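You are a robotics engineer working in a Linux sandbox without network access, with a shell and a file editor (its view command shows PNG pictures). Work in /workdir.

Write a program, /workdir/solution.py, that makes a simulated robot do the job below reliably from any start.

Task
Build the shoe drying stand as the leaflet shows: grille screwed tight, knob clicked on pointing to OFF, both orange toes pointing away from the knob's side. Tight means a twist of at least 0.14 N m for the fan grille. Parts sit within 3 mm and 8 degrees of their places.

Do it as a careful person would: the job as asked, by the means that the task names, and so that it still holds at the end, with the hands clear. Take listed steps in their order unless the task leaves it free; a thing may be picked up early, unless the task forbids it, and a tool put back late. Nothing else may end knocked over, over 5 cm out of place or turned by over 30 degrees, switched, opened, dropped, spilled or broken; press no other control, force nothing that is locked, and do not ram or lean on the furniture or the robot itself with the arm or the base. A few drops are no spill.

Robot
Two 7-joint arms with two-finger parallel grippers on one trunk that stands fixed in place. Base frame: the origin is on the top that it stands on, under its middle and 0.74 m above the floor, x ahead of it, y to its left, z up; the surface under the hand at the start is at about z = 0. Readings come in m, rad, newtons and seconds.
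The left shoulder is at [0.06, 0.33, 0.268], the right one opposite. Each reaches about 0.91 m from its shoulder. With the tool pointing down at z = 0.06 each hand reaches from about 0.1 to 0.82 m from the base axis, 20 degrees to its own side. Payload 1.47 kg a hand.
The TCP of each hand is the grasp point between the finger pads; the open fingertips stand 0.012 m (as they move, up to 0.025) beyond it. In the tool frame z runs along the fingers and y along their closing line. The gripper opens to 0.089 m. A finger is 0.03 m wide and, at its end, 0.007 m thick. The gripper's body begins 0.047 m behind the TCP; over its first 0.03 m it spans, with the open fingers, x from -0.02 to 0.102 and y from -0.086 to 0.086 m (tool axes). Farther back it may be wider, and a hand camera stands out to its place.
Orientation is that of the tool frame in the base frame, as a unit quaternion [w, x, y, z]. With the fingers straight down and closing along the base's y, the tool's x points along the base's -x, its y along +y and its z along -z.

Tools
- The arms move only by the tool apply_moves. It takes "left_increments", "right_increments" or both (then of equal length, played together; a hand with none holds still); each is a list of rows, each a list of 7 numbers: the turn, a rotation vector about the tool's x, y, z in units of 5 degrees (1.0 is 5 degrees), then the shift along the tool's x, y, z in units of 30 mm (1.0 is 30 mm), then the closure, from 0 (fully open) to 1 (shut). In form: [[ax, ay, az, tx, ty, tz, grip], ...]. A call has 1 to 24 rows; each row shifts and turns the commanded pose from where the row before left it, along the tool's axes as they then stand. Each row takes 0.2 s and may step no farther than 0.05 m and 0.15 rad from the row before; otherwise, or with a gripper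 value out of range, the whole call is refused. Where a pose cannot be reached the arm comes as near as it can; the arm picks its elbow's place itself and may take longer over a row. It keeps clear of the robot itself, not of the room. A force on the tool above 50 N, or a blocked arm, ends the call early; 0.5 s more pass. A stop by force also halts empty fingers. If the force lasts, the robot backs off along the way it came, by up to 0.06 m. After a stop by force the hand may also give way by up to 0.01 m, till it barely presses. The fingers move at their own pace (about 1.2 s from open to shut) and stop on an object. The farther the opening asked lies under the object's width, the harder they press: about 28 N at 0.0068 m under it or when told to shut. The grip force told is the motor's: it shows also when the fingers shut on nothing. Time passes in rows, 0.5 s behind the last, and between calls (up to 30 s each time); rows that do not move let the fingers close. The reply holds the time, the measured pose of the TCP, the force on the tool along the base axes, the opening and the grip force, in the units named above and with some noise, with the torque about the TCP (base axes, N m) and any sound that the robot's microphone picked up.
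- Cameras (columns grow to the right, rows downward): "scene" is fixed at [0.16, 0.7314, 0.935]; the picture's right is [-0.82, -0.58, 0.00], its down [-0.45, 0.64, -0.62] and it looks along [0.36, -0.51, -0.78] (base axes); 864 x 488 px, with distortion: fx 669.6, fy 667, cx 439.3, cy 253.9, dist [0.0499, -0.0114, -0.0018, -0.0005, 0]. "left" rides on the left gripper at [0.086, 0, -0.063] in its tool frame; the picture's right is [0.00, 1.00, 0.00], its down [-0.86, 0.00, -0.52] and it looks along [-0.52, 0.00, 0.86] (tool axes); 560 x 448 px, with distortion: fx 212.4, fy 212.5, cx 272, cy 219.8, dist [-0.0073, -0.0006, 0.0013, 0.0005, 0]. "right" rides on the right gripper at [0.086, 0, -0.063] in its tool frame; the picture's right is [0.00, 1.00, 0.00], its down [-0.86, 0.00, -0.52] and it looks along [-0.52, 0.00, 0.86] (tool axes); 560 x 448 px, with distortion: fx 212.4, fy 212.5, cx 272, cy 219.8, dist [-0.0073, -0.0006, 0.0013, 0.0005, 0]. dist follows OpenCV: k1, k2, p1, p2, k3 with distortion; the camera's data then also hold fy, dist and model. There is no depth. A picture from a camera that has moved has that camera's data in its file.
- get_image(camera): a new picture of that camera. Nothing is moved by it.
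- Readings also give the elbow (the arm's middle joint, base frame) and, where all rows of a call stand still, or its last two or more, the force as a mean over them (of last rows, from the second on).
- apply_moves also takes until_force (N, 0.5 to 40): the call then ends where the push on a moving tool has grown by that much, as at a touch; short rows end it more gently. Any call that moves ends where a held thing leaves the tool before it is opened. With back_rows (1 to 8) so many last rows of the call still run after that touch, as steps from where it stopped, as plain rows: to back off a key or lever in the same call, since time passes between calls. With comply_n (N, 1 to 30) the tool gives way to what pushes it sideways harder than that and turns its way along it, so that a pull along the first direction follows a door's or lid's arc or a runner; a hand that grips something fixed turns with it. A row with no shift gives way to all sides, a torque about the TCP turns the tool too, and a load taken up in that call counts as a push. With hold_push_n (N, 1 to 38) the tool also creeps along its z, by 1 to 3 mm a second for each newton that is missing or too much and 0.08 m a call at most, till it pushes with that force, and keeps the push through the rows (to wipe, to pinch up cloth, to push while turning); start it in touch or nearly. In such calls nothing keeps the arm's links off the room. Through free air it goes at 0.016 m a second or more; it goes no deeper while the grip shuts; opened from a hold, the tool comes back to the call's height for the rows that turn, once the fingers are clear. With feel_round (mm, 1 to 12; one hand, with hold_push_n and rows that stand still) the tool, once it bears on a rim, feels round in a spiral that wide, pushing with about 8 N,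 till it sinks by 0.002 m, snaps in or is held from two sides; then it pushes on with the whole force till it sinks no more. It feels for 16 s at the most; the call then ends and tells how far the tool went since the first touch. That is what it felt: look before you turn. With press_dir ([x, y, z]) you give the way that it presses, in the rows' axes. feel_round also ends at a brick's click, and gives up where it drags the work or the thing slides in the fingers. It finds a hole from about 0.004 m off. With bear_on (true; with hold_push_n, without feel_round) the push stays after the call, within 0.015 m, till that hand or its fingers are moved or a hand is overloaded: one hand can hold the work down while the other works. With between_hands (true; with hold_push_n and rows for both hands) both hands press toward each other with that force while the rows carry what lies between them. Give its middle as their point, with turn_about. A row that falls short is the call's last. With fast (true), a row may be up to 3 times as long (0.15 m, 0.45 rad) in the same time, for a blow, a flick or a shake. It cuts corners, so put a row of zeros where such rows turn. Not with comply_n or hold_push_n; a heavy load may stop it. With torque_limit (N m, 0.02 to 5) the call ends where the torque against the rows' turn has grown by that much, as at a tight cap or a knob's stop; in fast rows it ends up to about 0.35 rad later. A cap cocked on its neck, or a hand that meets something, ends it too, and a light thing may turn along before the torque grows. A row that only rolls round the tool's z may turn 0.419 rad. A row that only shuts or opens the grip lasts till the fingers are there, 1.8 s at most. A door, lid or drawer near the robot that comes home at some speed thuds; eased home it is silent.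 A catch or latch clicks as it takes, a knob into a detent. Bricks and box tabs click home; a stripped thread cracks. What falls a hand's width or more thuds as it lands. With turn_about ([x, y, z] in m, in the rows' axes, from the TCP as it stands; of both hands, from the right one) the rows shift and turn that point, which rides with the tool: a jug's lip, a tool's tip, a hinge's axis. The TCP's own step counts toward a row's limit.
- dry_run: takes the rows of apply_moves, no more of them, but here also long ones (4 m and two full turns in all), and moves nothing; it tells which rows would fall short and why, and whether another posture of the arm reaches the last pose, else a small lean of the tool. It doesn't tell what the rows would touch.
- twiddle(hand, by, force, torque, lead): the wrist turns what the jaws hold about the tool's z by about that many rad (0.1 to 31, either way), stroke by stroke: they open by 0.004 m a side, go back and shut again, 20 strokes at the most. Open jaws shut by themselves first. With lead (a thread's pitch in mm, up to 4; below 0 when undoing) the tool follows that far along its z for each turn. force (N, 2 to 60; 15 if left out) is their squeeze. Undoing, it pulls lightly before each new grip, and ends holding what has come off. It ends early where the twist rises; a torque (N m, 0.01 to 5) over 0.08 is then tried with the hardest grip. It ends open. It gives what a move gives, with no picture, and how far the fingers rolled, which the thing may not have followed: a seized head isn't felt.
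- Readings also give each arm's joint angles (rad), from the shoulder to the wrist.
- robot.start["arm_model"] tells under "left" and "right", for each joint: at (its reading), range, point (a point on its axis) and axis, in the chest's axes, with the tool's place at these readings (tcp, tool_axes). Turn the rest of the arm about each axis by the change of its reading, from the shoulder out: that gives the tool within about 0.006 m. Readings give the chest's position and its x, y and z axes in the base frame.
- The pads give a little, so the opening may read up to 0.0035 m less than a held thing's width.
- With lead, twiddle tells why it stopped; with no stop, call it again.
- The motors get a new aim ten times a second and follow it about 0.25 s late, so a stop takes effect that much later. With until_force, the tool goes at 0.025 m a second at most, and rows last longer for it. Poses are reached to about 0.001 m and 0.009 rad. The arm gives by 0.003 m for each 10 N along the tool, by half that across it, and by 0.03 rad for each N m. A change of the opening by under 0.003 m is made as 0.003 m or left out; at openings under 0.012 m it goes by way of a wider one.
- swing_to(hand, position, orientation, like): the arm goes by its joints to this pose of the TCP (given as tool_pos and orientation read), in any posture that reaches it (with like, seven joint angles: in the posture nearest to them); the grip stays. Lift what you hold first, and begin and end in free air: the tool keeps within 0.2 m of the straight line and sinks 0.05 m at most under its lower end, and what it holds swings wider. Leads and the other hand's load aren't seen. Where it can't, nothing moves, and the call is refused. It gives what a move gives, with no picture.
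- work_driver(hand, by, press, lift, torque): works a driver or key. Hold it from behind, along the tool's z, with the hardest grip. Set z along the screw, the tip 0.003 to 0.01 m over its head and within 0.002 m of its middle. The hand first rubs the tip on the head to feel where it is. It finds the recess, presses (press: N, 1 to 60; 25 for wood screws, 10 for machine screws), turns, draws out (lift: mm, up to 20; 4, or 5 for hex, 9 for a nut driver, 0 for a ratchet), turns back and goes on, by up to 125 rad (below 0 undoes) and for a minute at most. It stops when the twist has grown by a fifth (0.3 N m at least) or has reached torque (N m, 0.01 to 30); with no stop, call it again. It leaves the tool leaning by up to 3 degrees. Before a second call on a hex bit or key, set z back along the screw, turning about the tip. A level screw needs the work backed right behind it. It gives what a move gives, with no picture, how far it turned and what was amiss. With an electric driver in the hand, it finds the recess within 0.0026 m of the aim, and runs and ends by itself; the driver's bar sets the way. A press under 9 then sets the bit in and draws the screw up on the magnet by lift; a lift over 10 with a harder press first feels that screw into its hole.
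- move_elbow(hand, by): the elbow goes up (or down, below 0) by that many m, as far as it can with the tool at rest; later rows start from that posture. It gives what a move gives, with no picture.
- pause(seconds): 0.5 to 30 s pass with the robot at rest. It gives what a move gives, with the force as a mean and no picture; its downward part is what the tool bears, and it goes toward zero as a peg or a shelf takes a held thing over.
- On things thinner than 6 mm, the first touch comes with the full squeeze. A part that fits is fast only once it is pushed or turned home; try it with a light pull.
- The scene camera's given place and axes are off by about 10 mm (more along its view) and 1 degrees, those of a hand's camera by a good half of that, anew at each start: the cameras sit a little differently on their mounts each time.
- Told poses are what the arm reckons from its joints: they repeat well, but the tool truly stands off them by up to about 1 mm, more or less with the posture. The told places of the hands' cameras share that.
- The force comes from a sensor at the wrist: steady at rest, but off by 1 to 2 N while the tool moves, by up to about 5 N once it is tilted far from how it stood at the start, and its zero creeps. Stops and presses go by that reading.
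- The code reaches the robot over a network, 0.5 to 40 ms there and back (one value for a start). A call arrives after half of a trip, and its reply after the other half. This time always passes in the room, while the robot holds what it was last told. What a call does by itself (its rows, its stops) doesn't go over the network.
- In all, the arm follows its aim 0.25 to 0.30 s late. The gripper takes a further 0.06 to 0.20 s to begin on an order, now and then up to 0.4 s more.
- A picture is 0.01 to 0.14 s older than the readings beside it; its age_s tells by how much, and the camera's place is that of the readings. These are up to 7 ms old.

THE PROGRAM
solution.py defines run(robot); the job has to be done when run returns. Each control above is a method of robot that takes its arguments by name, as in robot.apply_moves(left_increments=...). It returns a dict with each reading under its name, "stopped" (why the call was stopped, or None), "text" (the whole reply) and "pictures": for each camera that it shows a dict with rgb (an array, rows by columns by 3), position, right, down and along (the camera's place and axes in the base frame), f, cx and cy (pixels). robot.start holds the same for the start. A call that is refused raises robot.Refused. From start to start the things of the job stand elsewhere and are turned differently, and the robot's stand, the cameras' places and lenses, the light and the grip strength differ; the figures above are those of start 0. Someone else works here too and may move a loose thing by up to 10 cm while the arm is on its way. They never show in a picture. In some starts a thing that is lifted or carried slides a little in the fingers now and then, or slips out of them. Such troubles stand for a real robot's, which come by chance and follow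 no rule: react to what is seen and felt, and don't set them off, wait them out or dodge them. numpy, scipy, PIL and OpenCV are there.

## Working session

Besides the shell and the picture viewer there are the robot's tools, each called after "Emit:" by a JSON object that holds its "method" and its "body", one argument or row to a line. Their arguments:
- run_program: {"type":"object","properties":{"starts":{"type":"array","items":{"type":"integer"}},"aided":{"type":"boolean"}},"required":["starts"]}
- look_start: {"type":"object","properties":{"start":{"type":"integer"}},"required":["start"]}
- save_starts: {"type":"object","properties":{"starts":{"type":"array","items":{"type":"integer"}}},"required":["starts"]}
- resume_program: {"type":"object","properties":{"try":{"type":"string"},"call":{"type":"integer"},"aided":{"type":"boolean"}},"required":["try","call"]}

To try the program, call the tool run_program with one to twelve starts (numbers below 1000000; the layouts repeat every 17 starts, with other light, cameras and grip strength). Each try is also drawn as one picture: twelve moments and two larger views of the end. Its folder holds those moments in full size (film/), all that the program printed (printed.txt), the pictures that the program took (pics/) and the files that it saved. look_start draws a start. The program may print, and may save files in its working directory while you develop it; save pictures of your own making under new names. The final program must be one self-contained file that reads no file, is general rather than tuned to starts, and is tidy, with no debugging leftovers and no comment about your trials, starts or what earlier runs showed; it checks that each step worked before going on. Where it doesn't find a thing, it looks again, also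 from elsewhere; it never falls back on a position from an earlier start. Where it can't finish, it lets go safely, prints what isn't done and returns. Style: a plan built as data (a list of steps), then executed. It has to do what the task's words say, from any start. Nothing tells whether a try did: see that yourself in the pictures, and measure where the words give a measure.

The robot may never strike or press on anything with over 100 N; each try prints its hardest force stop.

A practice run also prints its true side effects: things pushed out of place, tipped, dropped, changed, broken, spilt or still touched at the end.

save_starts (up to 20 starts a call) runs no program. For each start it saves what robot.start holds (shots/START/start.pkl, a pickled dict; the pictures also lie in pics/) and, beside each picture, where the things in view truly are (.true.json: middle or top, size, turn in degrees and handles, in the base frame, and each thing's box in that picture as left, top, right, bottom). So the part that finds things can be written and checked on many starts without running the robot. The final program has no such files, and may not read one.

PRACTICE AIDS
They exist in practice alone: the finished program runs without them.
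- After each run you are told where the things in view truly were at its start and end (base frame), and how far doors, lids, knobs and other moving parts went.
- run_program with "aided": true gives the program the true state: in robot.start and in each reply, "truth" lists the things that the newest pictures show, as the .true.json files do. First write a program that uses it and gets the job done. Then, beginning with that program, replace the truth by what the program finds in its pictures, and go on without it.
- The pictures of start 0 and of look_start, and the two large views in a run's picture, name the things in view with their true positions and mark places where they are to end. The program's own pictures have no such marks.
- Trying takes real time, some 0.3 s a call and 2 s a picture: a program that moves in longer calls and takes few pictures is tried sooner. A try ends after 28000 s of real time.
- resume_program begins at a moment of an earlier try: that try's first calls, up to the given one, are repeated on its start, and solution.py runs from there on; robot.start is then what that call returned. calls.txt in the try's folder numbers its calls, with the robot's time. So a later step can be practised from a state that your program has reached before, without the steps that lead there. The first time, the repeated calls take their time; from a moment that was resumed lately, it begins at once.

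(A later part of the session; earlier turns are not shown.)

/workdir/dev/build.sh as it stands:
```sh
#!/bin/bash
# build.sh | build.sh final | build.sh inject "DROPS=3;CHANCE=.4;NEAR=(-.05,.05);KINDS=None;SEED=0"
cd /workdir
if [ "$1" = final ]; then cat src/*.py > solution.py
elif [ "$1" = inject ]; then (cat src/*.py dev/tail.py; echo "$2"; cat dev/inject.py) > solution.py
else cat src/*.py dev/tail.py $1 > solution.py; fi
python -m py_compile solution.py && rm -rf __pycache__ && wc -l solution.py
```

```bash
cd /workdir && cat src/h_build.py
```

```text
# ---------------------------------------------------------------- the work

IN_FINGERS = np.array([0.0005, 0, 0.01, 0, 0.3, 0])
ASIDE = [(0, 0), (-1.5, 0), (1.5, 0), (0, 1.5), (0, -1.5), (-3, 0), (3, 0)]      # mm, across the tool
TIGHT = 0.22            # N m, with a margin over what the task asks


class Builder(Watcher):
    """The steps of the job. Each does only what is still missing, so that it can be run again after trouble."""

    def __init__(self, robot):
        super().__init__(robot)
        self.planner = Planner(self.arms, self.scene)

    def lower(self, arm, tool):
        """Go down to a pose on which nothing should be touched."""
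        arm.follow(arm.leg(arm.here, arm.polar(tool), 0.01), until_force=6)

    def rise(self, arm, height, **options):
        arm.follow(arm.leg(arm.here, arm.within_reach(arm.here, height), 0.02), **options)

    def rehearse(self, hold, move):
        """Make sure by a dry run that the arm gets to the hold, and on to the end of the move."""
        arm, legs, start = hold.arm, [], hold.arm.here
        for stage, load in [(hold, None), (move, hold)][:2 if move else 1]:
            with self.planner.trying(arm, stage.tool):
                legs += [*self.way(arm, start, stage.hover, load), arm.polar(stage.tool)[None]]
                if not arm.could_follow(legs):
                    raise Trouble(f"the {arm.hand} arm would be in the robot's own way")
            start = arm.within_reach(arm.polar(stage.tool), 0.02)

    def approach(self, hold, move=None):
        """Look at a thing from just above, and go down to it."""
        arm, thing, planned = hold.arm, hold.thing, hold.thing.pose
        self.make_room_for(arm)
        self.rehearse(hold, move)
        with self.planner.trying(arm, hold.tool):
            self.suspect = thing.middle
            self.steer(arm, hold.hover)
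            arm.set_opening(hold.opening)
            self.review_near(hold.tool[:3, 3], self.look(arm),
                             aim=self.scene.base if thing in self.scene.seated.values() else thing)
            if thing.upright and not thing.kind.period:
                tool = shift(*(thing.pose - planned)[:3, 3]) @ hold.tool
            else:
                tool = thing.pose @ inverse(planned) @ hold.tool
            if gap(tool, hold.tool)[0] > LEEWAY:
                raise Trouble(f"the {thing.kind.name} has moved")
            self.lower(arm, tool)

    def take(self, hold, move=None):
        """Grip a thing and see how it sits between the fingers."""
        arm, thing = hold.arm, hold.thing
        self.approach(hold, move)
        with self.planner.trying(arm, hold.tool):
            arm.set_opening(0)
            if hold.slipped or arm.opening > hold.opening - 0.01:
                arm.set_opening(hold.opening)
                raise Trouble(f"the fingers did not shut rightly on the {thing.kind.name}")
        self.hold = hold
        if arm.opening > hold.width + 0.004:        # held by its corners, it has not turned
            hold.grip = inverse(arm.pose) @ thing.pose
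        elif thing.upright and thing is not self.scene.base:
            squared = inverse(thing.pose) @ arm.pose @ hold.grip
            thing.pose = thing.pose @ shift(*squared[:2, 3]) @ turn("z", 0 if thing.kind.round else heading(squared))
            expected = thing.pose
            fit([thing], [self.look(arm)], self.scene.known(thing), (5, 3, 2),
                doubt=np.array([0.002, 0.002, 0, 0, 0, 0.1 * (thing.kind is KNOB)]))
            thing.pose = blend(expected, thing.pose, 0.5)
            hold.grip = inverse(arm.pose) @ thing.pose

    def regauge(self, view):
        """See whether the held part has slid in the fingers."""
        hold, arm, part = self.hold, self.hold.arm, self.hold.thing
        part.pose = arm.pose @ hold.grip
        trials = [Thing(part.kind, shift(z=-depth) @ part.pose) for depth in np.arange(0, 0.031, 0.003)]
        for trial in trials:
            fit([trial], [view], [], (8, 6, 4, 3, 3, 2), pivot=arm.pose @ shift(z=0.014),
                doubt=IN_FINGERS + [0, 0, 0, 0, 0, 0.4 * (part.kind is KNOB)])
        slid = max(trials, key=lambda trial: support(trial, [view], [])[0] - 4 * gap(trial.pose, part.pose)[0])
        before, after = (view.project(apply(thing.pose, part.kind.shape.points))[0] for thing in (part, slid))
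        gain = support(slid, [view], [])[0] - support(part, [view], [])[0]
        if np.linalg.norm(after - before, axis=1).mean() > 1.5 and gain > 0.1:
            part.pose, hold.grip = slid.pose, inverse(arm.pose) @ slid.pose

    def lift(self):
        """Lift the held part a little; one that turns out to be fast is let go."""
        try:
            self.rise(self.hold.arm, 0.02, until_force=9)
        except Trouble as trouble:
            if "force" in str(trouble):
                self.let_go(self.hold.opening)
            raise

    def carry(self, move):
        """Bring the held part over its goal, and look at both."""
        hold, arm = self.hold, self.hold.arm
        self.lift()
        self.steer(arm, move.hover)
        if hold.slipped:
            raise Trouble(f"the {hold.thing.kind.name} slipped out")
        view = self.look(arm)
        self.regauge(view)
        with self.planner.trying(arm, move.tool):
            self.review_near(move.goal[:3, 3], view, aim=move.seat and self.scene.base)
        return view

    def let_go(self, opening):
        arm, part = self.hold.arm, self.hold.thing
        part.pose = arm.pose @ self.hold.grip
        arm.set_opening(opening)
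        self.hold, self.suspect, self.vouched = None, part.middle, set()
        self.rise(arm, part.top - apply(arm.pose, arm.cloud(opening))[:, 2].min() + HOVER)

    def set_down(self, move):
        """Stand the held part on the table."""
        arm, part = self.hold.arm, self.hold.thing
        turned_over = (self.hold.tool @ self.hold.grip)[2, 2] < 0.98
        self.carry(move)
        if not arm.go(shift(z=0.008) @ move.tool, 0.01, until_force=6)["stopped"]:
            arm.go(shift(z=-0.004) @ move.tool, 0.002, until_force=3)
        self.let_go(self.hold.opening)
        part.pose = shift(*(part.pose - move.goal)[:2, 3]) @ move.goal
        self.suspect = part.middle
        if turned_over:
            self.take_stock()
        else:
            self.review_near(part.middle, self.look(arm), aim=part)
        self.suspect = None

    def nudge(self, move):
        """Draw a part along under the shut fingertips, and see where it has got to."""
        arm, part = move.hold.arm, move.hold.thing
        offset = (move.goal - part.pose)[:3, 3]
        self.approach(move.hold)
        arm.go(shift(z=part.middle[2] - part.top - 0.008) @ arm.pose, 0.003, until_force=4)
        arm.go(shift(*offset) @ arm.pose, 0.004, until_force=15, hold_push_n=4,
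               press_dir=(DOWN @ arm.pose[:3, :3]).tolist())
        part.pose = shift(*(arm.pose - move.hold.tool)[:2, 3]) @ part.pose
        self.suspect = part.middle
        self.rise(arm, 2 * HOVER)
        arm.set_opening(0.05)
        self.take_stock()

    def restage(self, part, keep_clear=()):
        """Bring a part to a better place. If it can't be taken, draw it out, or else move a neighbour."""
        room = Thing(ROOM_TO_WORK, shift(*part.middle[:2]))
        distances = {other: np.linalg.norm((other.middle - part.middle)[:2]) for other in self.scene.loose}
        for candidate in sorted((other for other in distances if distances[other] < 0.18), key=distances.get):
            move = self.planner.restaging(candidate, keep_clear if candidate is part else [*keep_clear, room])
            if move:
                self.take(move.hold, move)
                return self.set_down(move)
            move = self.planner.nudging(part) if candidate is part and (part.top < 0.03 or not part.upright) else None
            if move:
                return self.nudge(move)
        raise Trouble(f"there is no way to take the {part.kind.name}")

    @staticmethod
    def start_thread(arm):
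        """Turn the held part clockwise under a light push, so that its thread takes."""
        arm.play([[0, 0, 2, 0, 0, 0, 1]] * 8, hold_push_n=6, comply_n=3, torque_limit=TIGHT)
        arm.stand(5, hold_push_n=2, comply_n=2)

    def sink(self, arm, tool, seat):
        """Lower the held part into its seat and push it down; tell whether it went in."""
        def height():
            return (arm.pose - tool)[2, 3] / MM

        def on_rim():
            return height() > seat.entry - 3

        for above in (12, 4):
            self.lower(arm, shift(z=(seat.entry + above) * MM) @ tool)
        arm.go(shift(z=(seat.proud - 1) * MM) @ tool, 0.002, until_force=6)
        if seat is GRILLE_SEAT and height() < seat.entry + 4:
            self.start_thread(arm)
            return True
        if seat is not GRILLE_SEAT:
            if on_rim():
                arm.push(12, 8)
            if on_rim() and not seat.on:
                arm.stand(3, hold_push_n=14, feel_round=4)
            for force in (14, 21):
                if not on_rim() and (force == 14 or height() > seat.proud + 1.5):
                    arm.push(force, 7 + round(max(height(), 0) / 1.5))
        if height() < max(seat.proud + 4, seat.entry - 6):
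            return True
        self.rise(arm, (seat.entry + 15 - height()) * MM)
        return False

    def insert(self, move):
        """Bring the held part to its seat and put it in, trying a little aside if it meets the rim."""
        arm, part, seat, scene = self.hold.arm, self.hold.thing, move.seat, self.scene
        view = self.carry(move)
        move.goal = seat.pose(scene.base) @ turn("z", move.angle)
        if seat.on:
            below = scene.seated[seat.on]
            below.pose = seat.on.pose(scene.base)
            fit([below], [view], scene.known(below), (4, 3, 2), doubt=np.array([0.001, 0.001, 0, 0, 0, 0]))
            move.goal[:2, 3] = below.pose[:2, 3]
        for each in self.arms:
            each.sounds = ""
        with self.planner.trying(arm, move.tool):
            if not any(self.sink(arm, move.tool @ shift(x * MM, y * MM), seat) for x, y in ASIDE):
                raise Trouble(f"the {seat.name} does not go in")
        self.let_go(self.hold.width + (0.006 if seat is FAN_SEAT else 0.012))
        view = self.look(arm)
        self.review([scene.base], [view])
        height = self.gauge(part, seat, [view]) / MM
        if seat.proud + 2.5 < height < seat.entry - 4:
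            height = self.press(part, seat) / MM
        if height > seat.proud + 4:
            raise Trouble(f"the {seat.name} does not sit rightly")
        scene.seated[seat], self.suspect = part, None

    def press(self, part, seat):
        """Press a part down with the shut fingertips, ever harder; tell by how much it then stands too high."""
        holds = self.planner.pressings(part, part.pose[:3, 3], leans=[0])
        if not holds:
            raise Trouble(f"there is no way to press on the {part.kind.name}")
        arm = holds[0].arm
        self.approach(holds[0])
        arm.go(shift(z=-0.012) @ arm.pose, 0.002, until_force=4)
        for force in (22, 30, 38):
            if "snap" not in arm.sounds:
                arm.stand(14, hold_push_n=force, comply_n=4)
        arm.go(shift(z=2 * HOVER) @ arm.pose)
        arm.set_opening(0.05)
        return self.gauge(part, seat, [self.look(arm)])

    @contextlib.contextmanager
    def gripping(self, part):
        """Hold a part that stays in its seat."""
        holds = self.planner.holds(part, Relief(self.scene.obstacles(part)), plain=True)
        if not holds:
            raise Trouble(f"there is no way to get at the {part.kind.name}")
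        hold = holds[0]
        self.take(hold)
        try:
            yield hold.arm
        finally:
            self.hold = None
            hold.arm.set_opening(hold.opening)
        self.rise(hold.arm, 0.04)

    def confirm(self, seat, height):
        """A seated part that was gauged has to be mounted anew if it is no longer in."""
        self.suspect = None
        if height > (seat.proud + 5) * MM:
            self.suspect = self.scene.seated[seat].middle
            self.scene.unseat(seat)
            raise Trouble(f"the {seat.name} does not sit rightly")

    # The steps

    def free_hands(self):
        """After trouble, set down what is still held."""
        if self.hold is None:
            return
        hold, arm, thing = self.hold, self.hold.arm, self.hold.thing
        if thing is self.scene.base or hold.slipped:
            arm.set_opening(hold.opening)
            self.hold, thing.lost, self.suspect = None, True, arm.pose[:3, 3]
            return
        thing.pose = arm.pose @ hold.grip
        hold.tool = arm.pose
        obstacles = self.scene.obstacles(thing)
        spots = self.planner.spots(thing, obstacles)
        for rest in thing.kind.rests:
            for _, pose in fit_for([hold], rest):
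                for move in self.planner.puttings(hold, pose, spots, Relief(obstacles)):
                    return self.set_down(move)
        raise Trouble(f"there is no place for the {thing.kind.name}")

    def draw_base_near(self):
        base = self.scene.base
        for _ in range(20):
            if GRILLE_SEAT in self.scene.seated or self.planner.seats_in_reach(np.zeros((1, 3)))[0] > 0.008:
                return
            offset, in_lane = self.planner.lane()
            if in_lane:
                self.restage(in_lane[0], [Thing(BASE, shift(*offset * share) @ base.pose) for share in (0.5, 1)])
                continue
            length = np.linalg.norm(offset)
            move = self.planner.dragging(offset * min(length + 0.008, 0.1) / length)
            if move is None:
                raise Trouble("there is no way to draw the base near")
            self.drag(move)
        raise Trouble("the base is not within reach")

    def drag(self, move):
        arm, base = move.hold.arm, self.scene.base
        offset = (move.goal - base.pose)[:3, 3]
        self.take(move.hold)
        arm.go(shift(*offset) @ arm.pose, 0.006, until_force=35)
        self.scene.move(base, shift(*((arm.pose @ move.hold.grip) - base.pose)[:2, 3]) @ base.pose)
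        arm.set_opening(FULL_OPENING)
        self.hold = None
        self.rise(arm, 0.1)
        view = self.look(arm)
        self.scene.move(base, settle(base, [view], self.scene.known(base))[0].pose)
        self.review_near(base.middle, view, aim=base)
        self.suspect = None

    def lay_out(self):
        """Fetch the parts that will be hard to get at once the stand has grown."""
        scene = self.scene
        for part in [] if scene.seated else scene.loose:
            seats = [seat for seat in SEATS if seat.kind is part.kind]
            built = [Thing(seat.kind, seat.pose(scene.base)) for seat in SEATS[:SEATS.index(seats[-1])]]
            move = self.planner.mounting(part, seats[-1:], scene.obstacles(*scene.loose) + built) or (
                self.planner.mounting(part, seats[:-1], scene.obstacles(*scene.loose) + [
                    thing for thing in built if thing.kind is not part.kind]))
            if move is None or move.hold.cost > 1.5:
                self.restage(part)

    def mount(self, *seats):
        for count in itertools.count():
            waiting = [seat for seat in seats if seat not in self.scene.seated]
            if not waiting:
                return
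            if count > 6 * len(seats):
                raise Trouble(f"the {waiting[0].name} can't be brought to its seat")
            parts = [part for part in self.scene.loose if part.kind is waiting[0].kind]
            moves = [self.planner.mounting(part, waiting, self.scene.obstacles(part)) for part in parts]
            if any(moves):
                move = min(filter(None, moves), key=lambda move: move.cost)
                self.take(move.hold, move)
                self.insert(move)
            else:
                self.restage(parts[0])

    def screw_tight(self, seat):
        if seat in self.scene.fastened:
            return
        part = self.scene.seated[seat]
        with self.gripping(part) as arm:
            self.start_thread(arm)
            replies = (arm.command("twiddle", hand=arm.hand, by=15, force=20, torque=TIGHT, lead=3) for _ in range(2))
            tight = any("torque" in (reply["stopped"] or "") for reply in replies)
        height = self.gauge(part, seat, [self.look(arm)])
        self.confirm(seat, height)
        if not tight or height > 0.003:
            raise Trouble(f"the {seat.name} is not screwed down")
        self.scene.fastened.add(seat)

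    def point_to_off(self, seat):
        part = self.scene.seated[seat]

        def error():
            return heading(inverse(seat.pose(self.scene.base)) @ part.pose)

        for _ in range(4):
            if abs(error()) < 3.5:
                return
            with self.gripping(part) as arm:
                arm.go(part.pose @ turn("z", -error()) @ inverse(part.pose) @ arm.pose, torque_limit=0.3)
                part.pose = part.pose @ turn("z", -error())
            self.confirm(seat, self.gauge(part, seat, [self.look(arm)]))
        raise Trouble(f"the {seat.name} does not point to OFF")

    def click_home(self, seat):
        def clicked():
            return seat in self.scene.fastened or any("snap" in arm.sounds for arm in self.arms)

        if not clicked():
            self.confirm(seat, self.press(self.scene.seated[seat], seat))
        if not clicked():
            raise Trouble(f"the {seat.name} has not clicked home")
        self.scene.fastened.add(seat)

    def inspect(self):
        """Look at the stand from all round to see that what is only plugged in is still there."""
        scene = self.scene
        views = self.look_at(scene.base.middle, height=0.3)
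        self.review([scene.base], views)
        for seat in SEATS[SEATS.index(FILTER_SEAT):]:
            self.confirm(seat, self.gauge(scene.seated[seat], seat, views))

    def stand_clear(self):
        for arm in self.arms:
            self.park(arm)
        for arm in self.arms:
            with contextlib.suppress(*self.troubles):
                self.steer(arm, self.station(arm, *AT_REST))

    def withdraw(self):
        """Give up: set down what is held, if need be right below, and take the hands away."""
        with contextlib.suppress(*self.troubles):
            self.free_hands()
        with contextlib.suppress(*self.troubles):
            if self.hold:
                arm = self.hold.arm
                arm.go(shift(z=-arm.pose[2, 3]) @ arm.pose, until_force=3)
                self.let_go(self.hold.opening)
        for arm in self.arms:
            with contextlib.suppress(*self.troubles):
                self.park(arm)


@dataclass
class Step:
    aim: str
    action: callable
    seats: list = ()


PLAN = [
    Step("have both hands free", Builder.free_hands),
    Step("find the base and all parts", Builder.take_stock),
    Step("have the base within reach", Builder.draw_base_near),
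    Step("lay out the parts that are hard to get at", Builder.lay_out),
    Step("put the fan wheel on its pin", Builder.mount, [FAN_SEAT]),
    Step("set the grille on the housing", Builder.mount, [GRILLE_SEAT]),
    Step("screw the grille tight", Builder.screw_tight, [GRILLE_SEAT]),
    Step("set the knob on its shaft", Builder.mount, [KNOB_SEAT]),
    Step("point the knob to OFF", Builder.point_to_off, [KNOB_SEAT]),
    Step("click the knob on", Builder.click_home, [KNOB_SEAT]),
    Step("see that the knob still points to OFF", Builder.point_to_off, [KNOB_SEAT]),
    Step("put the filter in its slot", Builder.mount, [FILTER_SEAT]),
    Step("put the long ducts on the base", Builder.mount, REAR_SEATS + FRONT_SEATS),
    Step("put the short ducts on the rear long ducts", Builder.mount, SHORT_SEATS),
    Step("put the nozzles on the short ducts, toes away from the knob's side", Builder.mount, NOZZLE_SEATS),
    Step("put the paddles on the front long ducts", Builder.mount, PADDLE_SEATS),
    Step("check the stand", Builder.inspect),
    Step("take the hands away", Builder.stand_clear),
]
TRIES_PER_STEP = 8


def run(robot):
    builder, setbacks, number = Builder(robot), collections.Counter(), 0
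    while number < len(PLAN):
        step = PLAN[number]
        try:
            step.action(builder, *step.seats)
            number += 1
        except builder.troubles as trouble:
            print(f"Trouble at '{step.aim}': {trouble}")
            progress = number, len(builder.scene.seated)
            setbacks[progress] += 1
            if setbacks[progress] >= TRIES_PER_STEP:
                builder.withdraw()
                print("Not done:", "; ".join(step.aim for step in PLAN[number:]))
                return
            number = 0
    print("The stand is built.")
```

```bash
cd /workdir && cat src/f_plan.py; cat dev/tail.py
```

```text
# ---------------------------------------------------------------- planning moves

HOVER = 0.025           # the gap left before the last, guarded way down
CRUISE = 0.118          # nothing is carried across the table lower than this
DROP = 0.005            # how far above the table a thing may be let go
MOST_LEAN = 66          # degrees, of the tool from straight down
CROWDING = np.array([np.inf, 3, 1.2, 0.5, 0.15, 0])     # the cost of keeping only so many margins
DOWN = np.array([0, 0, -1.0])


@dataclass(eq=False)
class Hold:
    """A way to take a thing."""
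    arm: Arm
    thing: Thing
    width: float            # of the thing between the pads
    opening: float          # of the fingers on their way down
    tool: np.ndarray        # the tool's pose
    grip: np.ndarray        # the thing's pose in the tool's frame once the fingers have shut
    cost: float

    @property
    def hover(self):
        lowest = apply(self.tool, self.arm.cloud(self.opening))[:, 2].min()
        return self.arm.within_reach(self.arm.polar(self.tool), self.thing.top - lowest + HOVER)

    @property
    def slipped(self):
        return self.arm.opening < self.width - 0.004

    @property
    def cloud(self):
        return np.vstack([self.arm.cloud(self.width), apply(self.grip, self.thing.kind.shape.cloud)])


@dataclass(eq=False)
class Move:
    """A thing is taken by a hold and brought to a goal, which may be a seat."""
    hold: Hold
    goal: np.ndarray
    cost: float
    seat: Seat = None
    angle: float = 0        # by which the thing is turned in the seat

    @property
    def tool(self):
        return self.goal @ inverse(self.hold.grip)

    @property
    def hover(self):
        arm = self.hold.arm
        return arm.within_reach(arm.polar(self.tool), HOVER + (self.seat.entry * MM if self.seat else 0.01))


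def spare_reach(arm, polar, rise):
    """How far within the arm's reach these poses stay while they rise by so much."""
    ranges = [arm.radius_range(polar + np.eye(6)[HEIGHT] * height) for height in (0, rise)]
    return np.min([[polar[..., RADIUS] - least, most - polar[..., RADIUS]] for least, most in ranges], axis=(0, 1))


def strain(arm, polar, rise):
    """How awkward these poses are for the arm; infinite for those that it can't take."""
    spare, roll, lean = spare_reach(arm, polar, rise), abs(polar[:, ROLL]), np.hypot(polar[:, 3], polar[:, 4])
    azimuth = np.radians(arm.side * polar[:, AZIMUTH])
    from_other_arm = np.hypot(polar[:, RADIUS] * np.cos(azimuth),
                              polar[:, RADIUS] * np.sin(azimuth) + 2 * abs(arm.shoulder[1]))
    cost = (0.7 * np.exp(-abs(spare) / 0.02) + (roll / 165) ** 4 + (lean / 50) ** 2 + (polar[:, 3] / 50) ** 2
            + 8 * np.maximum(0.36 - from_other_arm, 0))
    return np.where((spare > 0) & (roll + lean / 3 < 160) & (abs(polar[:, AZIMUTH]) < 110), cost, np.inf)


def upright_at(arm, places):
    """Polar poses with the tool straight down at these places."""
    x, y, z = np.moveaxis(places - arm.shoulder * [1, 1, 0], -1, 0)
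    return np.stack([np.hypot(x, y), np.degrees(np.arctan2(y, x)), z, 0 * z, 0 * z, 0 * z], -1)


def route(arm, start, goal, cloud, relief):
    """Legs that lead up, across and down to a polar pose, clear of everything; None if there are none."""
    ends = np.array([start, goal])
    at_ends = relief.margins_kept(arm, ends, cloud).clip(max=2)
    level = np.array([1, 0.007, 0, 0.002, 0.002, 0.002])       # metres of sideways travel for each polar unit
    lowest = np.array([apply(pose, cloud)[:, 2].min() for pose in arm.poses(ends)])
    least = (ends[:, HEIGHT] + np.maximum(CRUISE - lowest, 0)).max()
    heights = np.arange(least, max(least, 0.42) + 0.01, 0.03)
    for lean, height, inward in itertools.product((1, 0) if abs(ends[:, 3:5]).max() > 5 else (1,), heights, (1, 0.8, 0.6)):
        up, over = arm.within_reach(ends, height - ends[:, HEIGHT])
        drawn_in = arm.within_reach(np.array([up, over]) * [inward, 1, 1, lean, lean, 1])
        legs = [arm.leg(a, b) for a, b in itertools.pairwise([start, up, *drawn_in, over, goal])
                if abs(a - b) @ level + abs(a - b)[HEIGHT] > 0.002] or [goal[None]]
        way = np.vstack(legs)
        needs = (at_ends + abs(way[:, None] - ends) @ level // 0.03).min(1).clip(max=4)
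        if (relief.margins_kept(arm, way, cloud) >= needs).all():
            return legs
    return None


def closing_lines(thing, axes):
    """The directions, not far from level, along which a pinch can be taken."""
    if axes != "round":
        lines = [thing.pose[:3, "xyz".index(axis)] for axis in axes]
    elif abs(thing.pose[2, 2]) > 0.98:
        lines = circle(1, 0, steps=24)[:12]
    else:
        lines = [unit(np.cross(thing.pose[:3, 2], DOWN))]
    return [sign * line for line in lines if abs(line[2]) < 0.72 for sign in (1, -1)]


def closing_along(line):
    """The tool's turn in which it closes along a line and points as far down as it can."""
    side = unit(np.cross(line, DOWN))
    return frame(np.c_[side, line, np.cross(side, line)])


def fit_for(holds, rest):
    """Those of the holds that can put their thing into a rest, each with the thing's pose there; the best first."""
    result = []
    for hold in holds:
        kind = hold.thing.kind
        poses = rest @ kind.turns
        pose = poses[(poses @ inverse(hold.grip))[:, 2, 2].argmin()]
        tool = pose @ inverse(hold.grip)
        lean = np.degrees(np.arccos(np.clip(-tool[2, 2], -1, 1)))
        if lean < MOST_LEAN and apply(tool, hold.arm.cloud(hold.opening))[:, 2].min() > 0.002 - DROP:
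            result.append((hold.cost + (lean / 50) ** 2, hold, shift(*-apply(pose, kind.shape.middle)[:2]) @ pose))
    return [(hold, pose) for _, hold, pose in sorted(result, key=lambda entry: entry[0])]


class Planner:
    """Chooses arms, holds and places."""

    def __init__(self, arms, scene):
        self.arms, self.scene = arms, scene
        self.shunned = {arm: [] for arm in arms}

    @contextlib.contextmanager
    def trying(self, arm, tool):
        """Note a pose if it leads to trouble, so that others are preferred from then on."""
        try:
            yield
        except Trouble:
            self.shunned[arm].append(arm.polar(tool))
            raise

    def rate(self, arm, tools, opening, relief, rise, raised=0.0):
        polar = arm.polar(np.reshape(tools, (-1, 4, 4)))
        cost = strain(arm, polar, rise)
        for failed in self.shunned[arm]:
            nearness = np.exp(-((polar - failed) / [0.05, 6, 0.03, 25, 25, 50]) ** 2)
            cost += 0.5 * nearness[:, :3].prod(1) + 2 * nearness.prod(1)
        fine = np.isfinite(cost)
        if fine.any():
            cost[fine] += CROWDING[relief.margins_kept(arm, arm.within_reach(polar[fine], raised), arm.cloud(opening))]
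        return cost

    def holds(self, thing, relief, plain):
        """The ways to take a thing, the best first. Plain ones come from straight above and serve for mounting.
        Others may lean, or meet the thing askew; it then may turn as the fingers shut."""
        own, result = Relief([thing]), []
        stances = [(0, 0)] if plain else [(lean, share * (0.007 + 0.008 * min(abs(lean) / 40, 1)))
                                          for lean in range(-60, 61, 10) for share in (0, 0.5, 1)]
        for rank, (axes, point, width) in enumerate(thing.kind.pinches[:1 if plain else None]):
            pad = shift(*apply(thing.pose, np.array(point) * MM))
            lifts = np.array([shift(z=up) @ pad for _, up in stances])
            leans = np.array([turn("y", lean) @ shift(z=(10 - fingertip(width)) * MM) for lean, _ in stances])
            twists = [0] if plain or axes == "round" or not thing.upright else [0, 15, -15, 30, -30]
            for line, twist, arm in itertools.product(closing_lines(thing, axes), twists, self.arms):
                askew = abs(twist) + np.degrees(np.arcsin(abs(line[2])))
                opening = min((width + 14 + 0.7 * askew) * MM, FULL_OPENING)
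                squares = lifts @ closing_along(line) @ leans
                tools = lifts @ turn("z", twist) @ closing_along(unit(line * [1, 1, 0])) @ leans
                costs = self.rate(arm, tools, opening, relief, 0.02) + rank + askew / 10 + abs(twist) / 10
                clear = own.margins_kept(arm, arm.polar(tools), arm.cloud(opening)) > 0
                result += [Hold(arm, thing, width * MM, opening, tools[i], inverse(squares[i]) @ thing.pose,
                                costs[i] + 60 * stances[i][1]) for i in np.flatnonzero(clear & np.isfinite(costs))]
        return sorted(result, key=lambda hold: hold.cost)

    def pressings(self, part, place, leans):
        """The ways to bring the shut fingertips just over a place on top of a part, the best first."""
        relief, target, result = Relief(self.scene.obstacles(part)), np.r_[place[:2], part.top + 0.008], []
        for arm in self.arms:
            tools = arm.poses(upright_at(arm, target) + [(0, 0, 0, 0, lean, roll) for lean in leans
                                                         for roll in range(-150, 151, 30)])
            for tool in tools:
                points = apply(tool, arm.cloud(0))
                tool[:3, 3] += target - points[points[:, 2] < points[:, 2].min() + 0.002].mean(0)
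            result += [Hold(arm, part, 0, 0, tool, inverse(tool) @ part.pose, cost)
                       for tool, cost in zip(tools, self.rate(arm, tools, 0, relief, 0.02)) if cost < np.inf]
        return sorted(result, key=lambda hold: hold.cost)

    def nudging(self, part):
        """The best move that draws a part toward open table under the shut fingertips, or None."""
        obstacles, moves = self.scene.obstacles(part), []
        relief, shares = Relief(obstacles), np.linspace(0.2, 1, 5)
        places, costs = self.spots(part, obstacles)
        holds = self.pressings(part, part.middle, (0, -20, -40, -55, 25))[:24]

        def onward(offset):
            return (costs + 20 * np.linalg.norm(places - part.middle - offset, axis=1)).min(initial=99)

        for offset in [*circle(0.08, 0, steps=16), *circle(0.04, 0, steps=16)]:
            points = apply(part.pose, part.kind.shape.inner) + (offset * shares[:, None])[:, None]
            cells = cell_of(points)
            free = (points[..., 2] + 0.006 > relief.heights[cells][..., 0]).all() and self.scene.table[cells].all()
            for hold in holds if free and onward(offset) < onward(0) - 0.15 else []:
                tools = [shift(*offset * share) @ hold.tool for share in shares]
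                cost = onward(offset) + hold.cost + self.rate(hold.arm, tools, 0, relief, 0.02).max()
                moves.append(Move(hold, shift(*offset) @ part.pose, cost))
        return min((move for move in moves if move.cost < np.inf), key=lambda move: move.cost, default=None)

    def can_be_done(self, move, relief):
        """Whether there are ways to the thing and from there to its goal."""
        hold, arm = move.hold, move.hold.arm
        start = arm.polar(hold.tool)
        lifted = arm.within_reach(start, 0.02)
        return (relief.margins_kept(arm, arm.leg(start, hold.hover, 0.01), arm.cloud(hold.opening)).min() > 0
                and route(arm, lifted, move.hover, hold.cloud, relief) is not None)

    def mounting(self, part, seats, obstacles):
        """The best move that brings a part straight to one of these seats, or None."""
        relief, moves = Relief(obstacles), []
        holds = self.holds(part, relief, plain=True) if part.upright else []
        for seat, arm in itertools.product(seats, self.arms):
            trials = [Move(hold, seat.pose(self.scene.base) @ turn("z", angle), hold.cost, seat, angle)
                      for hold in holds if hold.arm is arm for angle in range(0, 360, part.kind.period or 45)]
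            if trials:
                costs = self.rate(arm, [trial.tool for trial in trials], trials[0].hold.width + 0.006, relief,
                                  seat.entry * MM + 0.01, raised=0.012)
                moves += [replace(trial, cost=trial.cost + cost) for trial, cost in zip(trials, costs) if cost < np.inf]
        moves.sort(key=lambda move: move.cost)
        return next((move for move in moves[:6] if self.can_be_done(move, relief)), None)

    def spots(self, part, obstacles):
        """Free places on the table and their costs: roomy ones that both arms reach are best."""
        free = self.scene.table & (Relief(obstacles).heights[..., 0] < 0.003)
        places = block(np.arange(0.15, 0.8, 0.025), np.arange(-0.6, 0.6, 0.025), [0])
        room = cv2.distanceTransform(free, cv2.DIST_L2, 5)[cell_of(places)] * CELL
        costs = (25 * np.maximum(0.1 - room, 0) + 20 * np.maximum(0.12 - beside(self.scene.base.pose, places), 0)
                 + np.linalg.norm(places - part.middle, axis=1))
        for arm in self.arms:
            costs += 2 * np.minimum(strain(arm, upright_at(arm, places + [0, 0, 0.06]), 0.1), 0.7)
        return places[room > 0.05], costs[room > 0.05]

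    def puttings(self, hold, rest, spots, relief):
        """Moves that set a thing down on one of the free places, the best first."""
        places, place_costs = spots
        turns = [turn("z", angle) @ rest for angle in range(0, 360, 30)]
        goals = (np.reshape([shift(*place) for place in places], (-1, 1, 4, 4)) @ turns).reshape(-1, 4, 4)
        costs = np.repeat(place_costs, len(turns))
        tools = goals @ inverse(hold.grip)
        polar = hold.arm.polar(tools)
        if rest[2, 2] < 0.98:       # to be righted later, a thing had best lie in line with the arm
            costs += 2 * np.sin(np.radians(polar[:, ROLL])) ** 2 + 10 * abs(polar[:, RADIUS] - 0.48)
        best = np.argsort(costs + strain(hold.arm, polar, 0.04))[:80]
        costs = costs[best] + self.rate(hold.arm, tools[best], hold.opening, relief, 0.04, raised=DROP) + hold.cost
        return [Move(hold, goals[best[i]], costs[i]) for i in np.argsort(costs) if costs[i] < np.inf]

    def restaging(self, part, keep_clear=()):
        """The best move that stands a part where it is easy to mount from; failing that,
        one that lays it where it can be righted; failing that, None."""
        obstacles, (upright, *lying) = self.scene.obstacles(part), part.kind.rests
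        relief, spots = Relief(obstacles), self.spots(part, [*obstacles, *keep_clear])
        holds = self.holds(part, relief, plain=False)

        def moves_to(rest):
            options = fit_for(holds, rest)[:36]
            for first in range(0, len(options), 9):
                moves = [move for hold, pose in options[first:first + 9]
                         for move in self.puttings(hold, pose, spots, relief)[:4]]
                moves.sort(key=lambda move: move.cost)
                yield from (move for move in moves[:24] if self.can_be_done(move, relief))

        halfway = (move for rest in lying if not part.upright for move in itertools.islice(moves_to(rest), 8)
                   if fit_for(self.holds(Thing(part.kind, move.goal), relief, plain=False), upright))
        return next(itertools.chain(moves_to(upright), halfway), None)

    def seats_in_reach(self, offsets):
        """For each shift of the base, by how much the worst seat is within the reach of an arm."""
        spares = []
        for seat in SEATS:
            _, (*_, height), width = seat.kind.pinches[0]
            places = apply(seat.pose(self.scene.base), [0, 0, (height + fingertip(width) - 10) * MM]) + offsets
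            spares.append(np.max([spare_reach(arm, upright_at(arm, places), seat.entry * MM + HOVER)
                                  for arm in self.arms], axis=0))
        return np.min(spares, axis=0)

    def lane(self):
        """The shift that brings all seats within reach past the fewest parts, and those parts."""
        scene = self.scene
        offsets = block(np.arange(-0.36, 0.2, 0.01), np.arange(-0.3, 0.3, 0.01), [0])
        offsets = offsets[self.seats_in_reach(offsets) > 0.02]
        corners = apply(scene.base.pose, block((-0.17, 0.17), (-0.09, 0.09), [0]))
        foot = apply(scene.leaflet.pose, block(np.linspace(-0.21, 0.21, 15), (0, 0.07, 0.14), [0]))

        def passed_at(points):
            return np.min([beside(scene.base.pose, points - offsets[:, None] * share)
                           for share in np.linspace(0.2, 1, 9)], axis=0).min(1)

        in_lane = np.array([passed_at(apply(part.pose, part.kind.shape.points[::4])) < 0.02 for part in scene.loose])
        fine = scene.table[cell_of(corners + offsets[:, None])].all(1) & (passed_at(foot) > 0.02)
        costs = np.linalg.norm(offsets, axis=1) + 0.03 * in_lane.sum(0) - passed_at(foot).clip(max=0.08)
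        if not fine.any():
            raise Trouble("there is no place for the base within reach")
        best = np.where(fine, costs, np.inf).argmin()
        return offsets[best], [part for part, flags in zip(scene.loose, in_lane) if flags[best]]

    def dragging(self, offset):
        """The best move that draws the base by so much, or None."""
        base = self.scene.base
        relief, moves = Relief(self.scene.obstacles(base)), []
        for hold in self.holds(base, relief, plain=False)[:40]:
            tools = [shift(*offset * share) @ hold.tool for share in (0.3, 0.6, 1)]
            cost = hold.cost + self.rate(hold.arm, tools, hold.opening, relief, 0.04).max()
            moves += [Move(hold, shift(*offset) @ base.pose, cost)] if cost < np.inf else []
        return min(moves, key=lambda move: move.cost, default=None)


def beside(base_pose, points):
    """How far these points lie beside the base."""
    return np.linalg.norm(np.maximum(abs(apply(inverse(base_pose), points)[..., :2]) - (0.16, 0.08), 0), axis=-1)


import pickle as _pk, time as _time, traceback as _tb
_run = run
_T = []
def _tr(*a): _T.append(' '.join(str(x) for x in a))
_NAMES={'base':'drying stand base','long duct':'long air duct','short duct':'short air duct','nozzle':'shoe nozzle','paddle':'glove paddle','filter':'odor filter','knob':'timer knob','grille':'fan grille','fan wheel':'fan wheel'}
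class _Rec:
    def __init__(s, robot): s.r=robot; s.start=robot.start; s.Refused=robot.Refused; s.log=[]; s.truth=[]; s.pics=0
    def strip(s,r):
        r=dict(r); r['pictures']={c:{k:v for k,v in p.items() if k!='rgb'} for c,p in r.get('pictures',{}).items()}; return r
    def __getattr__(s, name):
        f=getattr(s.r,name)
        def call(**kw):
            try: r=f(**kw)
            except s.r.Refused as e: s.log.append((name,kw,str(e))); _tr('  REFUSED',name,e); raise
            s.log.append((name,kw,s.strip(r)))
            if name=='get_image': s.truth=r.get('truth',[]); s.pics+=1
            h=kw.get('hand') or ('left' if 'left_increments' in kw else 'right')
            opts={k:v for k,v in kw.items() if not k.endswith('increments') and k not in('hand','position','orientation','like')}
            extra=[l[:130].replace('the force on the tool changed by as much as was asked; the commanded pose now','force').split(' lies ')[0].split('hand): ')[-1].replace('tool went since the first touch','went').split('; the comm')[0] for l in r['text'].split('\n') if l and not l.startswith(('clock','left_','right_','chest','truth','left joints','right joints','every row','hardest press','stops so far'))]
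            if name=='dry_run':
                if extra: _tr('    dry',*extra[:1])
            elif name!='get_image' and (extra or set(opts)-{'until_force'}) and (extra or opts.get('hold_push_n')!=1):
                _tr(f"    #{len(s.log)} {h[0]} {opts} z={r[h+'_tool_pos'][2]} F={r[h+'_ft_force']} M={r[h+'_torque']} w={r[h+'_opening']}",*extra)
            return r
        return call
def _err(th):
    c=[t for t in _rec.truth if t['name']==_NAMES.get(th.kind.name)]
    if not c: return ''
    P=apply(th.pose,np.vstack(th.kind.shape.solids)); L=np.vstack(th.kind.shape.solids); m=apply(th.pose,(L.min(0)+L.max(0))/2)
    t=min(c,key=lambda t:np.linalg.norm(np.array(t['centre'])-m))
    return f"err={((m-t['centre'])*1000).round(1)} yaw={round(wrap(heading(th.pose)-t['yaw'],th.kind.period),1) if th.kind.period else 0} tilt={t.get('tilt')}"
def _hook(cls,name,before=None,after=None):
    f=getattr(cls,name)
    def g(s,*a,**k):
        if before: before(s,*a)
        r=f(s,*a,**k)
        if after: after(s,r,*a)
        return r
    setattr(cls,name,g)
_support=support
def support(thing,views,blockers,*a):
    r=_support(thing,views,blockers,*a); import sys
    c=sys._getframe(1).f_code.co_name; c=sys._getframe(2).f_code.co_name if c=='<listcomp>' else c
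    if c=='refit' and (r[0]>.33 or r[1]<50 or thing.pose[2,3]>.04): pass
    elif c in('refit','carry') : _tr(f"      {c} {thing.kind.name} p{_rec.pics} n{len(views)} {r[0]:.2f}/{r[1]}",_err(thing))
    return r
_hook(Builder,'take',lambda s,h,*a:_tr(f"TAKE #{len(_rec.log)} t={h.arm.readings['clock']} {h.thing.kind.name} {h.arm.hand} {h.arm.polar(h.tool).round(2)} cost {h.cost:.1f}"),lambda s,r,h,*a:_tr('    held',f"p{_rec.pics} w={h.arm.opening}",_err(h.thing),'grip',(h.grip[:3,3]*1000).round(1)))
_hook(Builder,'regauge',lambda s,v:_G.append(s.hold.grip),lambda s,r,v:_tr(f"    regauge p{_rec.pics} sup={_support(s.hold.thing,[v],[])[0]:.2f}",'SLID %s'%np.round(to_step(s.hold.grip@inverse(_G[-1]))*[1e3,1e3,1e3,57,57,57],1) if s.hold.grip is not _G[-1] else '',_err(s.hold.thing)))
_G=[]
_hook(Builder,'insert',lambda s,m:_tr(f"  INSERT {m.seat.name} {m.hold.arm.polar(m.tool).round(2)} home z={m.tool[2,3]:.4f}"))
_hook(Builder,'set_down',lambda s,m:_tr(f"  SETDOWN {m.hold.arm.polar(m.tool).round(2)}"))
_hook(Watcher,'gauge',None,lambda s,r,p,seat,v:_tr(f"    gauge {seat.name} p{_rec.pics} {r*1000:.1f} sup={_support(p,v,s.scene.known(p))[0]:.2f}",_err(p)))
_hook(Watcher,'look_at',lambda s,p,*a:_tr('LOOK AT',np.round(p,2)))
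_hook(Arm,'swing',lambda s,p:_tr('  SWING',s.hand,s.joints),lambda s,r,p:_tr('     ->',s.joints,s.here.round(2)))
_hook(Builder,'press',lambda s,p,seat:_tr('  PRESS',seat.name))
_hook(Builder,'nudge',lambda s,m:_tr(f'NUDGE #{len(_rec.log)}',m.hold.thing.kind.name,m.hold.arm.hand,m.hold.arm.polar(m.hold.tool).round(2),(m.goal-m.hold.thing.pose)[:2,3].round(3)))
_hook(Watcher,'survey',lambda s:_tr('SURVEY'))
_init=Trouble.__init__
def _i(s,*a): _tr('!!! TROUBLE',f'#{len(_rec.log)} p{_rec.pics}',*a); _init(s,*a)
Trouble.__init__=_i
_B=[]
_hook(Builder,'__init__',lambda s,r:_B.append(s))
def _check(robot):
    T=robot.get_image(camera='scene')['truth']; b=[t for t in T if t['name']==_NAMES['base']][0]
    B=shift(*b['centre'][:2])@turn('z',b['yaw']); out=[]; worst=0; wy=0
    for seat in SEATS:
        L=np.vstack(seat.kind.shape.solids); m=np.array(seat.place)*MM+(L.min(0)+L.max(0))/2
        c=[t for t in T if t['name']==_NAMES[seat.kind.name]]
        if not c: out.append(seat.name+' unseen'); continue
        t=min(c,key=lambda t:np.linalg.norm(apply(inverse(B),t['centre'])-m)); e=(apply(inverse(B),t['centre'])-m)*1000
        y=wrap(t['yaw']-b['yaw'],seat.kind.period) if seat.kind.period else 0
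        worst=max(worst,np.linalg.norm(e)); wy=max(wy,abs(y),t.get('tilt') or 0)
        if np.linalg.norm(e)>2.2 or abs(y)>3 or (t.get('tilt') or 0)>2: out.append(f"{seat.name} {e.round(1)} yaw {y:.0f} tilt {t.get('tilt')}")
    print(f'CHECK worst {worst:.1f} mm {wy:.0f} deg',*out,sep='; ')
def run(robot):
    global _rec
    np.set_printoptions(suppress=True,linewidth=200)
    _rec=_Rec(robot); t=_time.process_time()
    try: _run(_rec)
    except Exception: print(_tb.format_exc()[-900:]); _tr(_tb.format_exc())
    finally:
        if 'truth' in robot.start: _check(robot)
        for l in [l for n,k,r in _rec.log if isinstance(r,dict) for l in r['text'].split('\n') if 'hardest press' in l][-1:]: print(l)
        _el=[r[h+'_elbow'][2] for n,k,r in _rec.log if isinstance(r,dict) for h in HANDS if h+'_elbow' in r]
        print(f'elbow {min(_el):.2f} t={[r["clock"] for n,k,r in _rec.log if isinstance(r,dict) and "clock" in r][-1]:.0f}',end=' ')
        print(f'cpu {_time.process_time()-t:.0f}s calls {len(_rec.log)} pics {_rec.pics}')
        _pk.dump((_rec.strip(robot.start),_rec.log),open('rec.pkl','wb')); _pk.dump({a.hand:(c.correction,c.table_colour) for a,c in _B[0].cameras.items()},open('cams.pkl','wb')); open('trace.txt','w').write('\n'.join(_T)+'\n')
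```

```bash
cd /workdir && dev/build.sh && cat dev/jstat.py dev/joints.py && python dev/jstat.py '026*' && python dev/jstat.py '024*'
```

```text
2267 solution.py
import pickle,sys,glob,numpy as np
for d in sorted(sum([glob.glob(f'runs/{p}') for p in sys.argv[1:]],[])):
    try: st,L=pickle.load(open(d+'/rec.pkl','rb'))
    except Exception: continue
    out=[]
    for h in('left','right'):
        J=[(i,r[h+'_joint angles'],r[h+'_elbow'][2],r[h+'_grip_force']) for i,(n,k,r) in enumerate(L,1) if isinstance(r,dict) and h+'_elbow' in r]
        i,j,e,g=max(J,key=lambda x:abs(x[1][0]));i2,j2,e2,g2=min(J,key=lambda x:x[2])
        out.append(f"{h[0]} j1 {j[0]:+.2f} j2 {j[1]:+.2f} #{i} {'H' if g>10 else ' '} | elb {e2:.2f} {np.round(j2[:3],1)} #{i2}")
    print(d[5:].ljust(12),' || '.join(out), sum('leant' in r['text'] for n,k,r in L if isinstance(r,dict)))
import pickle,sys,numpy as np
st,L=pickle.load(open(f'runs/{sys.argv[1]}/rec.pkl','rb'));h=sys.argv[2]
if len(sys.argv)>5: print(st['arm_model'][h]['range'])
for i,(n,kw,r) in enumerate(L,1):
    if int(sys.argv[3])<=i<=int(sys.argv[4]) and (h+'_increments' in kw or kw.get('hand')==h) and isinstance(r,dict):
        if n=='dry_run': print(i,'dry',r['text'][:200].replace('\n',' '));continue
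        x=[l for l in r['text'].split('\n') if 'reach' in l or 'leant' in l]
        print(i,n[:5],len(kw.get(h+'_increments',[])),r[h+'_tool_pos'],r[h+'_joint angles'],r[h+'_elbow'],x[0][:400] if x else '')
026_start11  l j1 -2.05 j2 -0.43 #124   | elb 0.35 [0.3 1.2 0.8] #201 || r j1 +2.46 j2 -1.55 #415 H | elb 0.25 [ 2.5 -1.6 -2. ] #416 0
026_start12  l j1 -2.76 j2 +1.14 #142   | elb 0.36 [-0.4  1.1  0.7] #128 || r j1 +1.46 j2 -0.41 #22   | elb 0.41 [-0.1  0.9  0.2] #65 0
026_start13  l j1 +1.35 j2 -0.39 #4   | elb 0.34 [0.2 1.2 0.2] #102 || r j1 +1.29 j2 +0.89 #179   | elb 0.27 [ 0.4  1.4 -0.5] #166 5
026_start14  l j1 +1.49 j2 +0.96 #590 H | elb 0.37 [ 1.4  1.1 -0.8] #593 || r j1 -1.91 j2 -0.72 #585   | elb 0.30 [0.  1.3 0.5] #133 0
026_start15  l j1 -1.35 j2 -0.28 #459   | elb 0.42 [0.4 0.9 0.8] #318 || r j1 +2.78 j2 +1.22 #376   | elb 0.38 [ 0.2  1.  -0. ] #240 0
026_start16  l j1 -1.78 j2 -0.76 #69   | elb 0.38 [ 0.1  1.  -0.1] #140 || r j1 +3.07 j2 -1.12 #405 H | elb 0.29 [ 0.5  1.3 -0.4] #161 0
024_start0   l j1 -1.31 j2 +0.95 #66   | elb 0.37 [-0.9  1.3  2.2] #74 || r j1 +1.45 j2 -0.33 #1   | elb 0.46 [-0.  -1.   0.6] #240 0
024_start10  l j1 +1.81 j2 +0.88 #644   | elb 0.42 [ 0.   0.9 -0.2] #550 || r j1 +3.06 j2 -0.97 #493   | elb 0.30 [-0.8  1.4  1.1] #290 0
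024_start3   l j1 +2.05 j2 -0.68 #947   | elb 0.45 [ 0.7 -1.1  0.6] #898 || r j1 +1.44 j2 -0.39 #1   | elb 0.43 [0.6 0.8 0.4] #938 0
024_start5   l j1 +3.06 j2 -1.03 #442   | elb 0.22 [-0.1 -1.6  2.1] #206 || r j1 +1.45 j2 -0.35 #1   | elb 0.36 [-0.   1.1 -0.1] #511 0
024_start8   l j1 +3.06 j2 -0.93 #503   | elb 0.35 [-0.1  1.2  0.5] #104 || r j1 +1.63 j2 -0.24 #630   | elb 0.34 [ 0.2  1.2 -0.6] #566 0
024_start9   l j1 -2.02 j2 -0.59 #244   | elb 0.42 [0.4 0.9 0.8] #326 || r j1 +3.01 j2 -0.52 #522   | elb 0.39 [0.4 1.  0.1] #44 0
```

Emit:
{"method": "run_program", "body": {
  "starts": [16,4],
  "aided": true
}}

```text
start 16: the program ran to its end; ended at 2020 s after 1011 calls; force stops 0; side effects: none; picture: runs/027_start16/film.png
truly, at the start (base frame, m): drying stand base middle [0.695, 0.06, 0.039], turned -90.0 degrees; long air duct middle [0.549, 0.146, 0.048], turned -49.0 degrees; long air duct middle [0.555, -0.22, 0.048], turned 64.0 degrees; long air duct middle [0.67, 0.303, 0.048], turned 46.0 degrees; long air duct middle [0.893, -0.075, 0.048], turned -24.0 degrees; short air duct middle [0.602, 0.441, 0.036], turned 3.0 degrees; shoe nozzle middle [0.672, 0.451, 0.029], turned 29.0 degrees; glove paddle middle [0.769, 0.348, 0.04], turned 0.0 degrees; short air duct middle [0.746, -0.229, 0.036], turned 42.0 degrees; shoe nozzle middle [0.614, -0.331, 0.029], turned 135.0 degrees; glove paddle middle [0.872, -0.185, 0.04], turned 104.0 degrees; fan wheel middle [0.406, 0.14, 0.017], turned -95.0 degrees; odor filter middle [0.789, 0.273, 0.023], turned -122.0 degrees; fan grille middle [0.556, -0.142, 0.011], turned 70.0 degrees; timer knob middle [0.572, 0.046, 0.009], turned 58.0 degrees
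truly, at the end (base frame, m): drying stand base middle [0.575, 0.095, 0.039], turned -90.0 degrees; long air duct middle [0.535, -0.035, 0.1], turned -90.0 degrees; long air duct middle [0.621, 0.034, 0.1], turned 90.0 degrees; long air duct middle [0.621, 0.157, 0.1], turned 0.0 degrees; long air duct middle [0.535, 0.225, 0.1], turned 90.0 degrees; short air duct middle [0.621, 0.157, 0.168], turned 0.0 degrees; shoe nozzle middle [0.635, 0.157, 0.216], turned -90.0 degrees; glove paddle middle [0.534, 0.225, 0.172], turned -90.0 degrees; short air duct middle [0.621, 0.033, 0.168], turned -89.0 degrees; shoe nozzle middle [0.635, 0.034, 0.216], turned -89.0 degrees; glove paddle middle [0.535, -0.035, 0.172], turned -90.0 degrees; fan wheel middle [0.543, 0.095, 0.069], turned -94.0 degrees; odor filter middle [0.538, 0.167, 0.075], turned -90.0 degrees; fan grille middle [0.543, 0.095, 0.082], turned 81.0 degrees; timer knob middle [0.53, 0.025, 0.061], turned -90.0 degrees
Trouble at 'have the base within reach': the right arm stopped in row 3 (right hand): the held thing left the tool
Trouble at 'lay out the parts that are hard to get at': the right arm stopped in row 1 (right hand): the held thing left the tool
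Trouble at 'lay out the parts that are hard to get at': the right arm stopped in row 3 (right hand): the held thing left the tool
Trouble at 'lay out the parts that are hard to get at': the fan wheel is not where it was
Trouble at 'put the short ducts on the rear long ducts': the right arm stopped in row 5 (right hand): the held thing left the tool
Trouble at 'put the short ducts on the rear long ducts': the fingers did not shut rightly on the short duct
Trouble at 'put the nozzles on the short ducts, toes away from the knob's side': the left arm stopped in row 7 (left hand): the held thing left the tool
The stand is built.
CHECK worst 1.1 mm 1 deg
elbow 0.23 t=2020 cpu 401s calls 1010 pics 208

start 4: the program ran to its end; ended at 818 s after 551 calls; force stops 0; side effects: none; picture: runs/027_start4/film.png
truly, at the start (base frame, m): drying stand base middle [0.748, -0.189, 0.039], turned -132.0 degrees; long air duct middle [0.319, 0.074, 0.048], turned -1.0 degrees; long air duct middle [0.5, 0.046, 0.048], turned 155.0 degrees; long air duct middle [0.507, 0.223, 0.048], turned -5.0 degrees; long air duct middle [0.423, -0.169, 0.048], turned 132.0 degrees; short air duct middle [0.443, 0.096, 0.036], turned -177.0 degrees; shoe nozzle middle [0.54, 0.363, 0.029], turned -93.0 degrees; glove paddle middle [0.701, 0.189, 0.04], turned -128.0 degrees; short air duct middle [0.466, -0.361, 0.036], turned 124.0 degrees; shoe nozzle middle [0.516, -0.025, 0.029], turned 119.0 degrees; glove paddle middle [0.502, -0.178, 0.04], turned 5.0 degrees; fan wheel middle [0.356, -0.053, 0.017], turned 5.0 degrees; odor filter middle [0.42, -0.293, 0.023], turned -125.0 degrees; fan grille middle [0.324, -0.14, 0.011], turned 107.0 degrees; timer knob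 middle [0.464, 0.152, 0.009], turned 52.0 degrees
truly, at the end (base frame, m): drying stand base middle [0.616, -0.198, 0.039], turned -121.0 degrees; long air duct middle [0.648, -0.065, 0.1], turned -31.0 degrees; long air duct middle [0.687, -0.168, 0.1], turned 149.0 degrees; long air duct middle [0.515, -0.289, 0.1], turned -121.0 degrees; long air duct middle [0.623, -0.275, 0.1], turned 59.0 degrees; short air duct middle [0.687, -0.168, 0.168], turned 149.0 degrees; shoe nozzle middle [0.699, -0.176, 0.216], turned -121.0 degrees; glove paddle middle [0.647, -0.065, 0.172], turned -121.0 degrees; short air duct middle [0.623, -0.275, 0.168], turned 59.0 degrees; shoe nozzle middle [0.635, -0.282, 0.216], turned -121.0 degrees; glove paddle middle [0.515, -0.289, 0.172], turned 59.0 degrees; fan wheel middle [0.588, -0.181, 0.069], turned -61.0 degrees; odor filter middle [0.622, -0.118, 0.076], turned -121.0 degrees; fan grille middle [0.588, -0.181, 0.082], turned 65.0 degrees; timer knob middle [0.542, -0.235, 0.061], turned -120.0 degrees
Trouble at 'put the filter in its slot': the right arm stopped in row 1 (right hand): the held thing left the tool
The stand is built.
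CHECK worst 1.9 mm 1 deg
elbow 0.42 t=818 cpu 55s calls 550 pics 112
```

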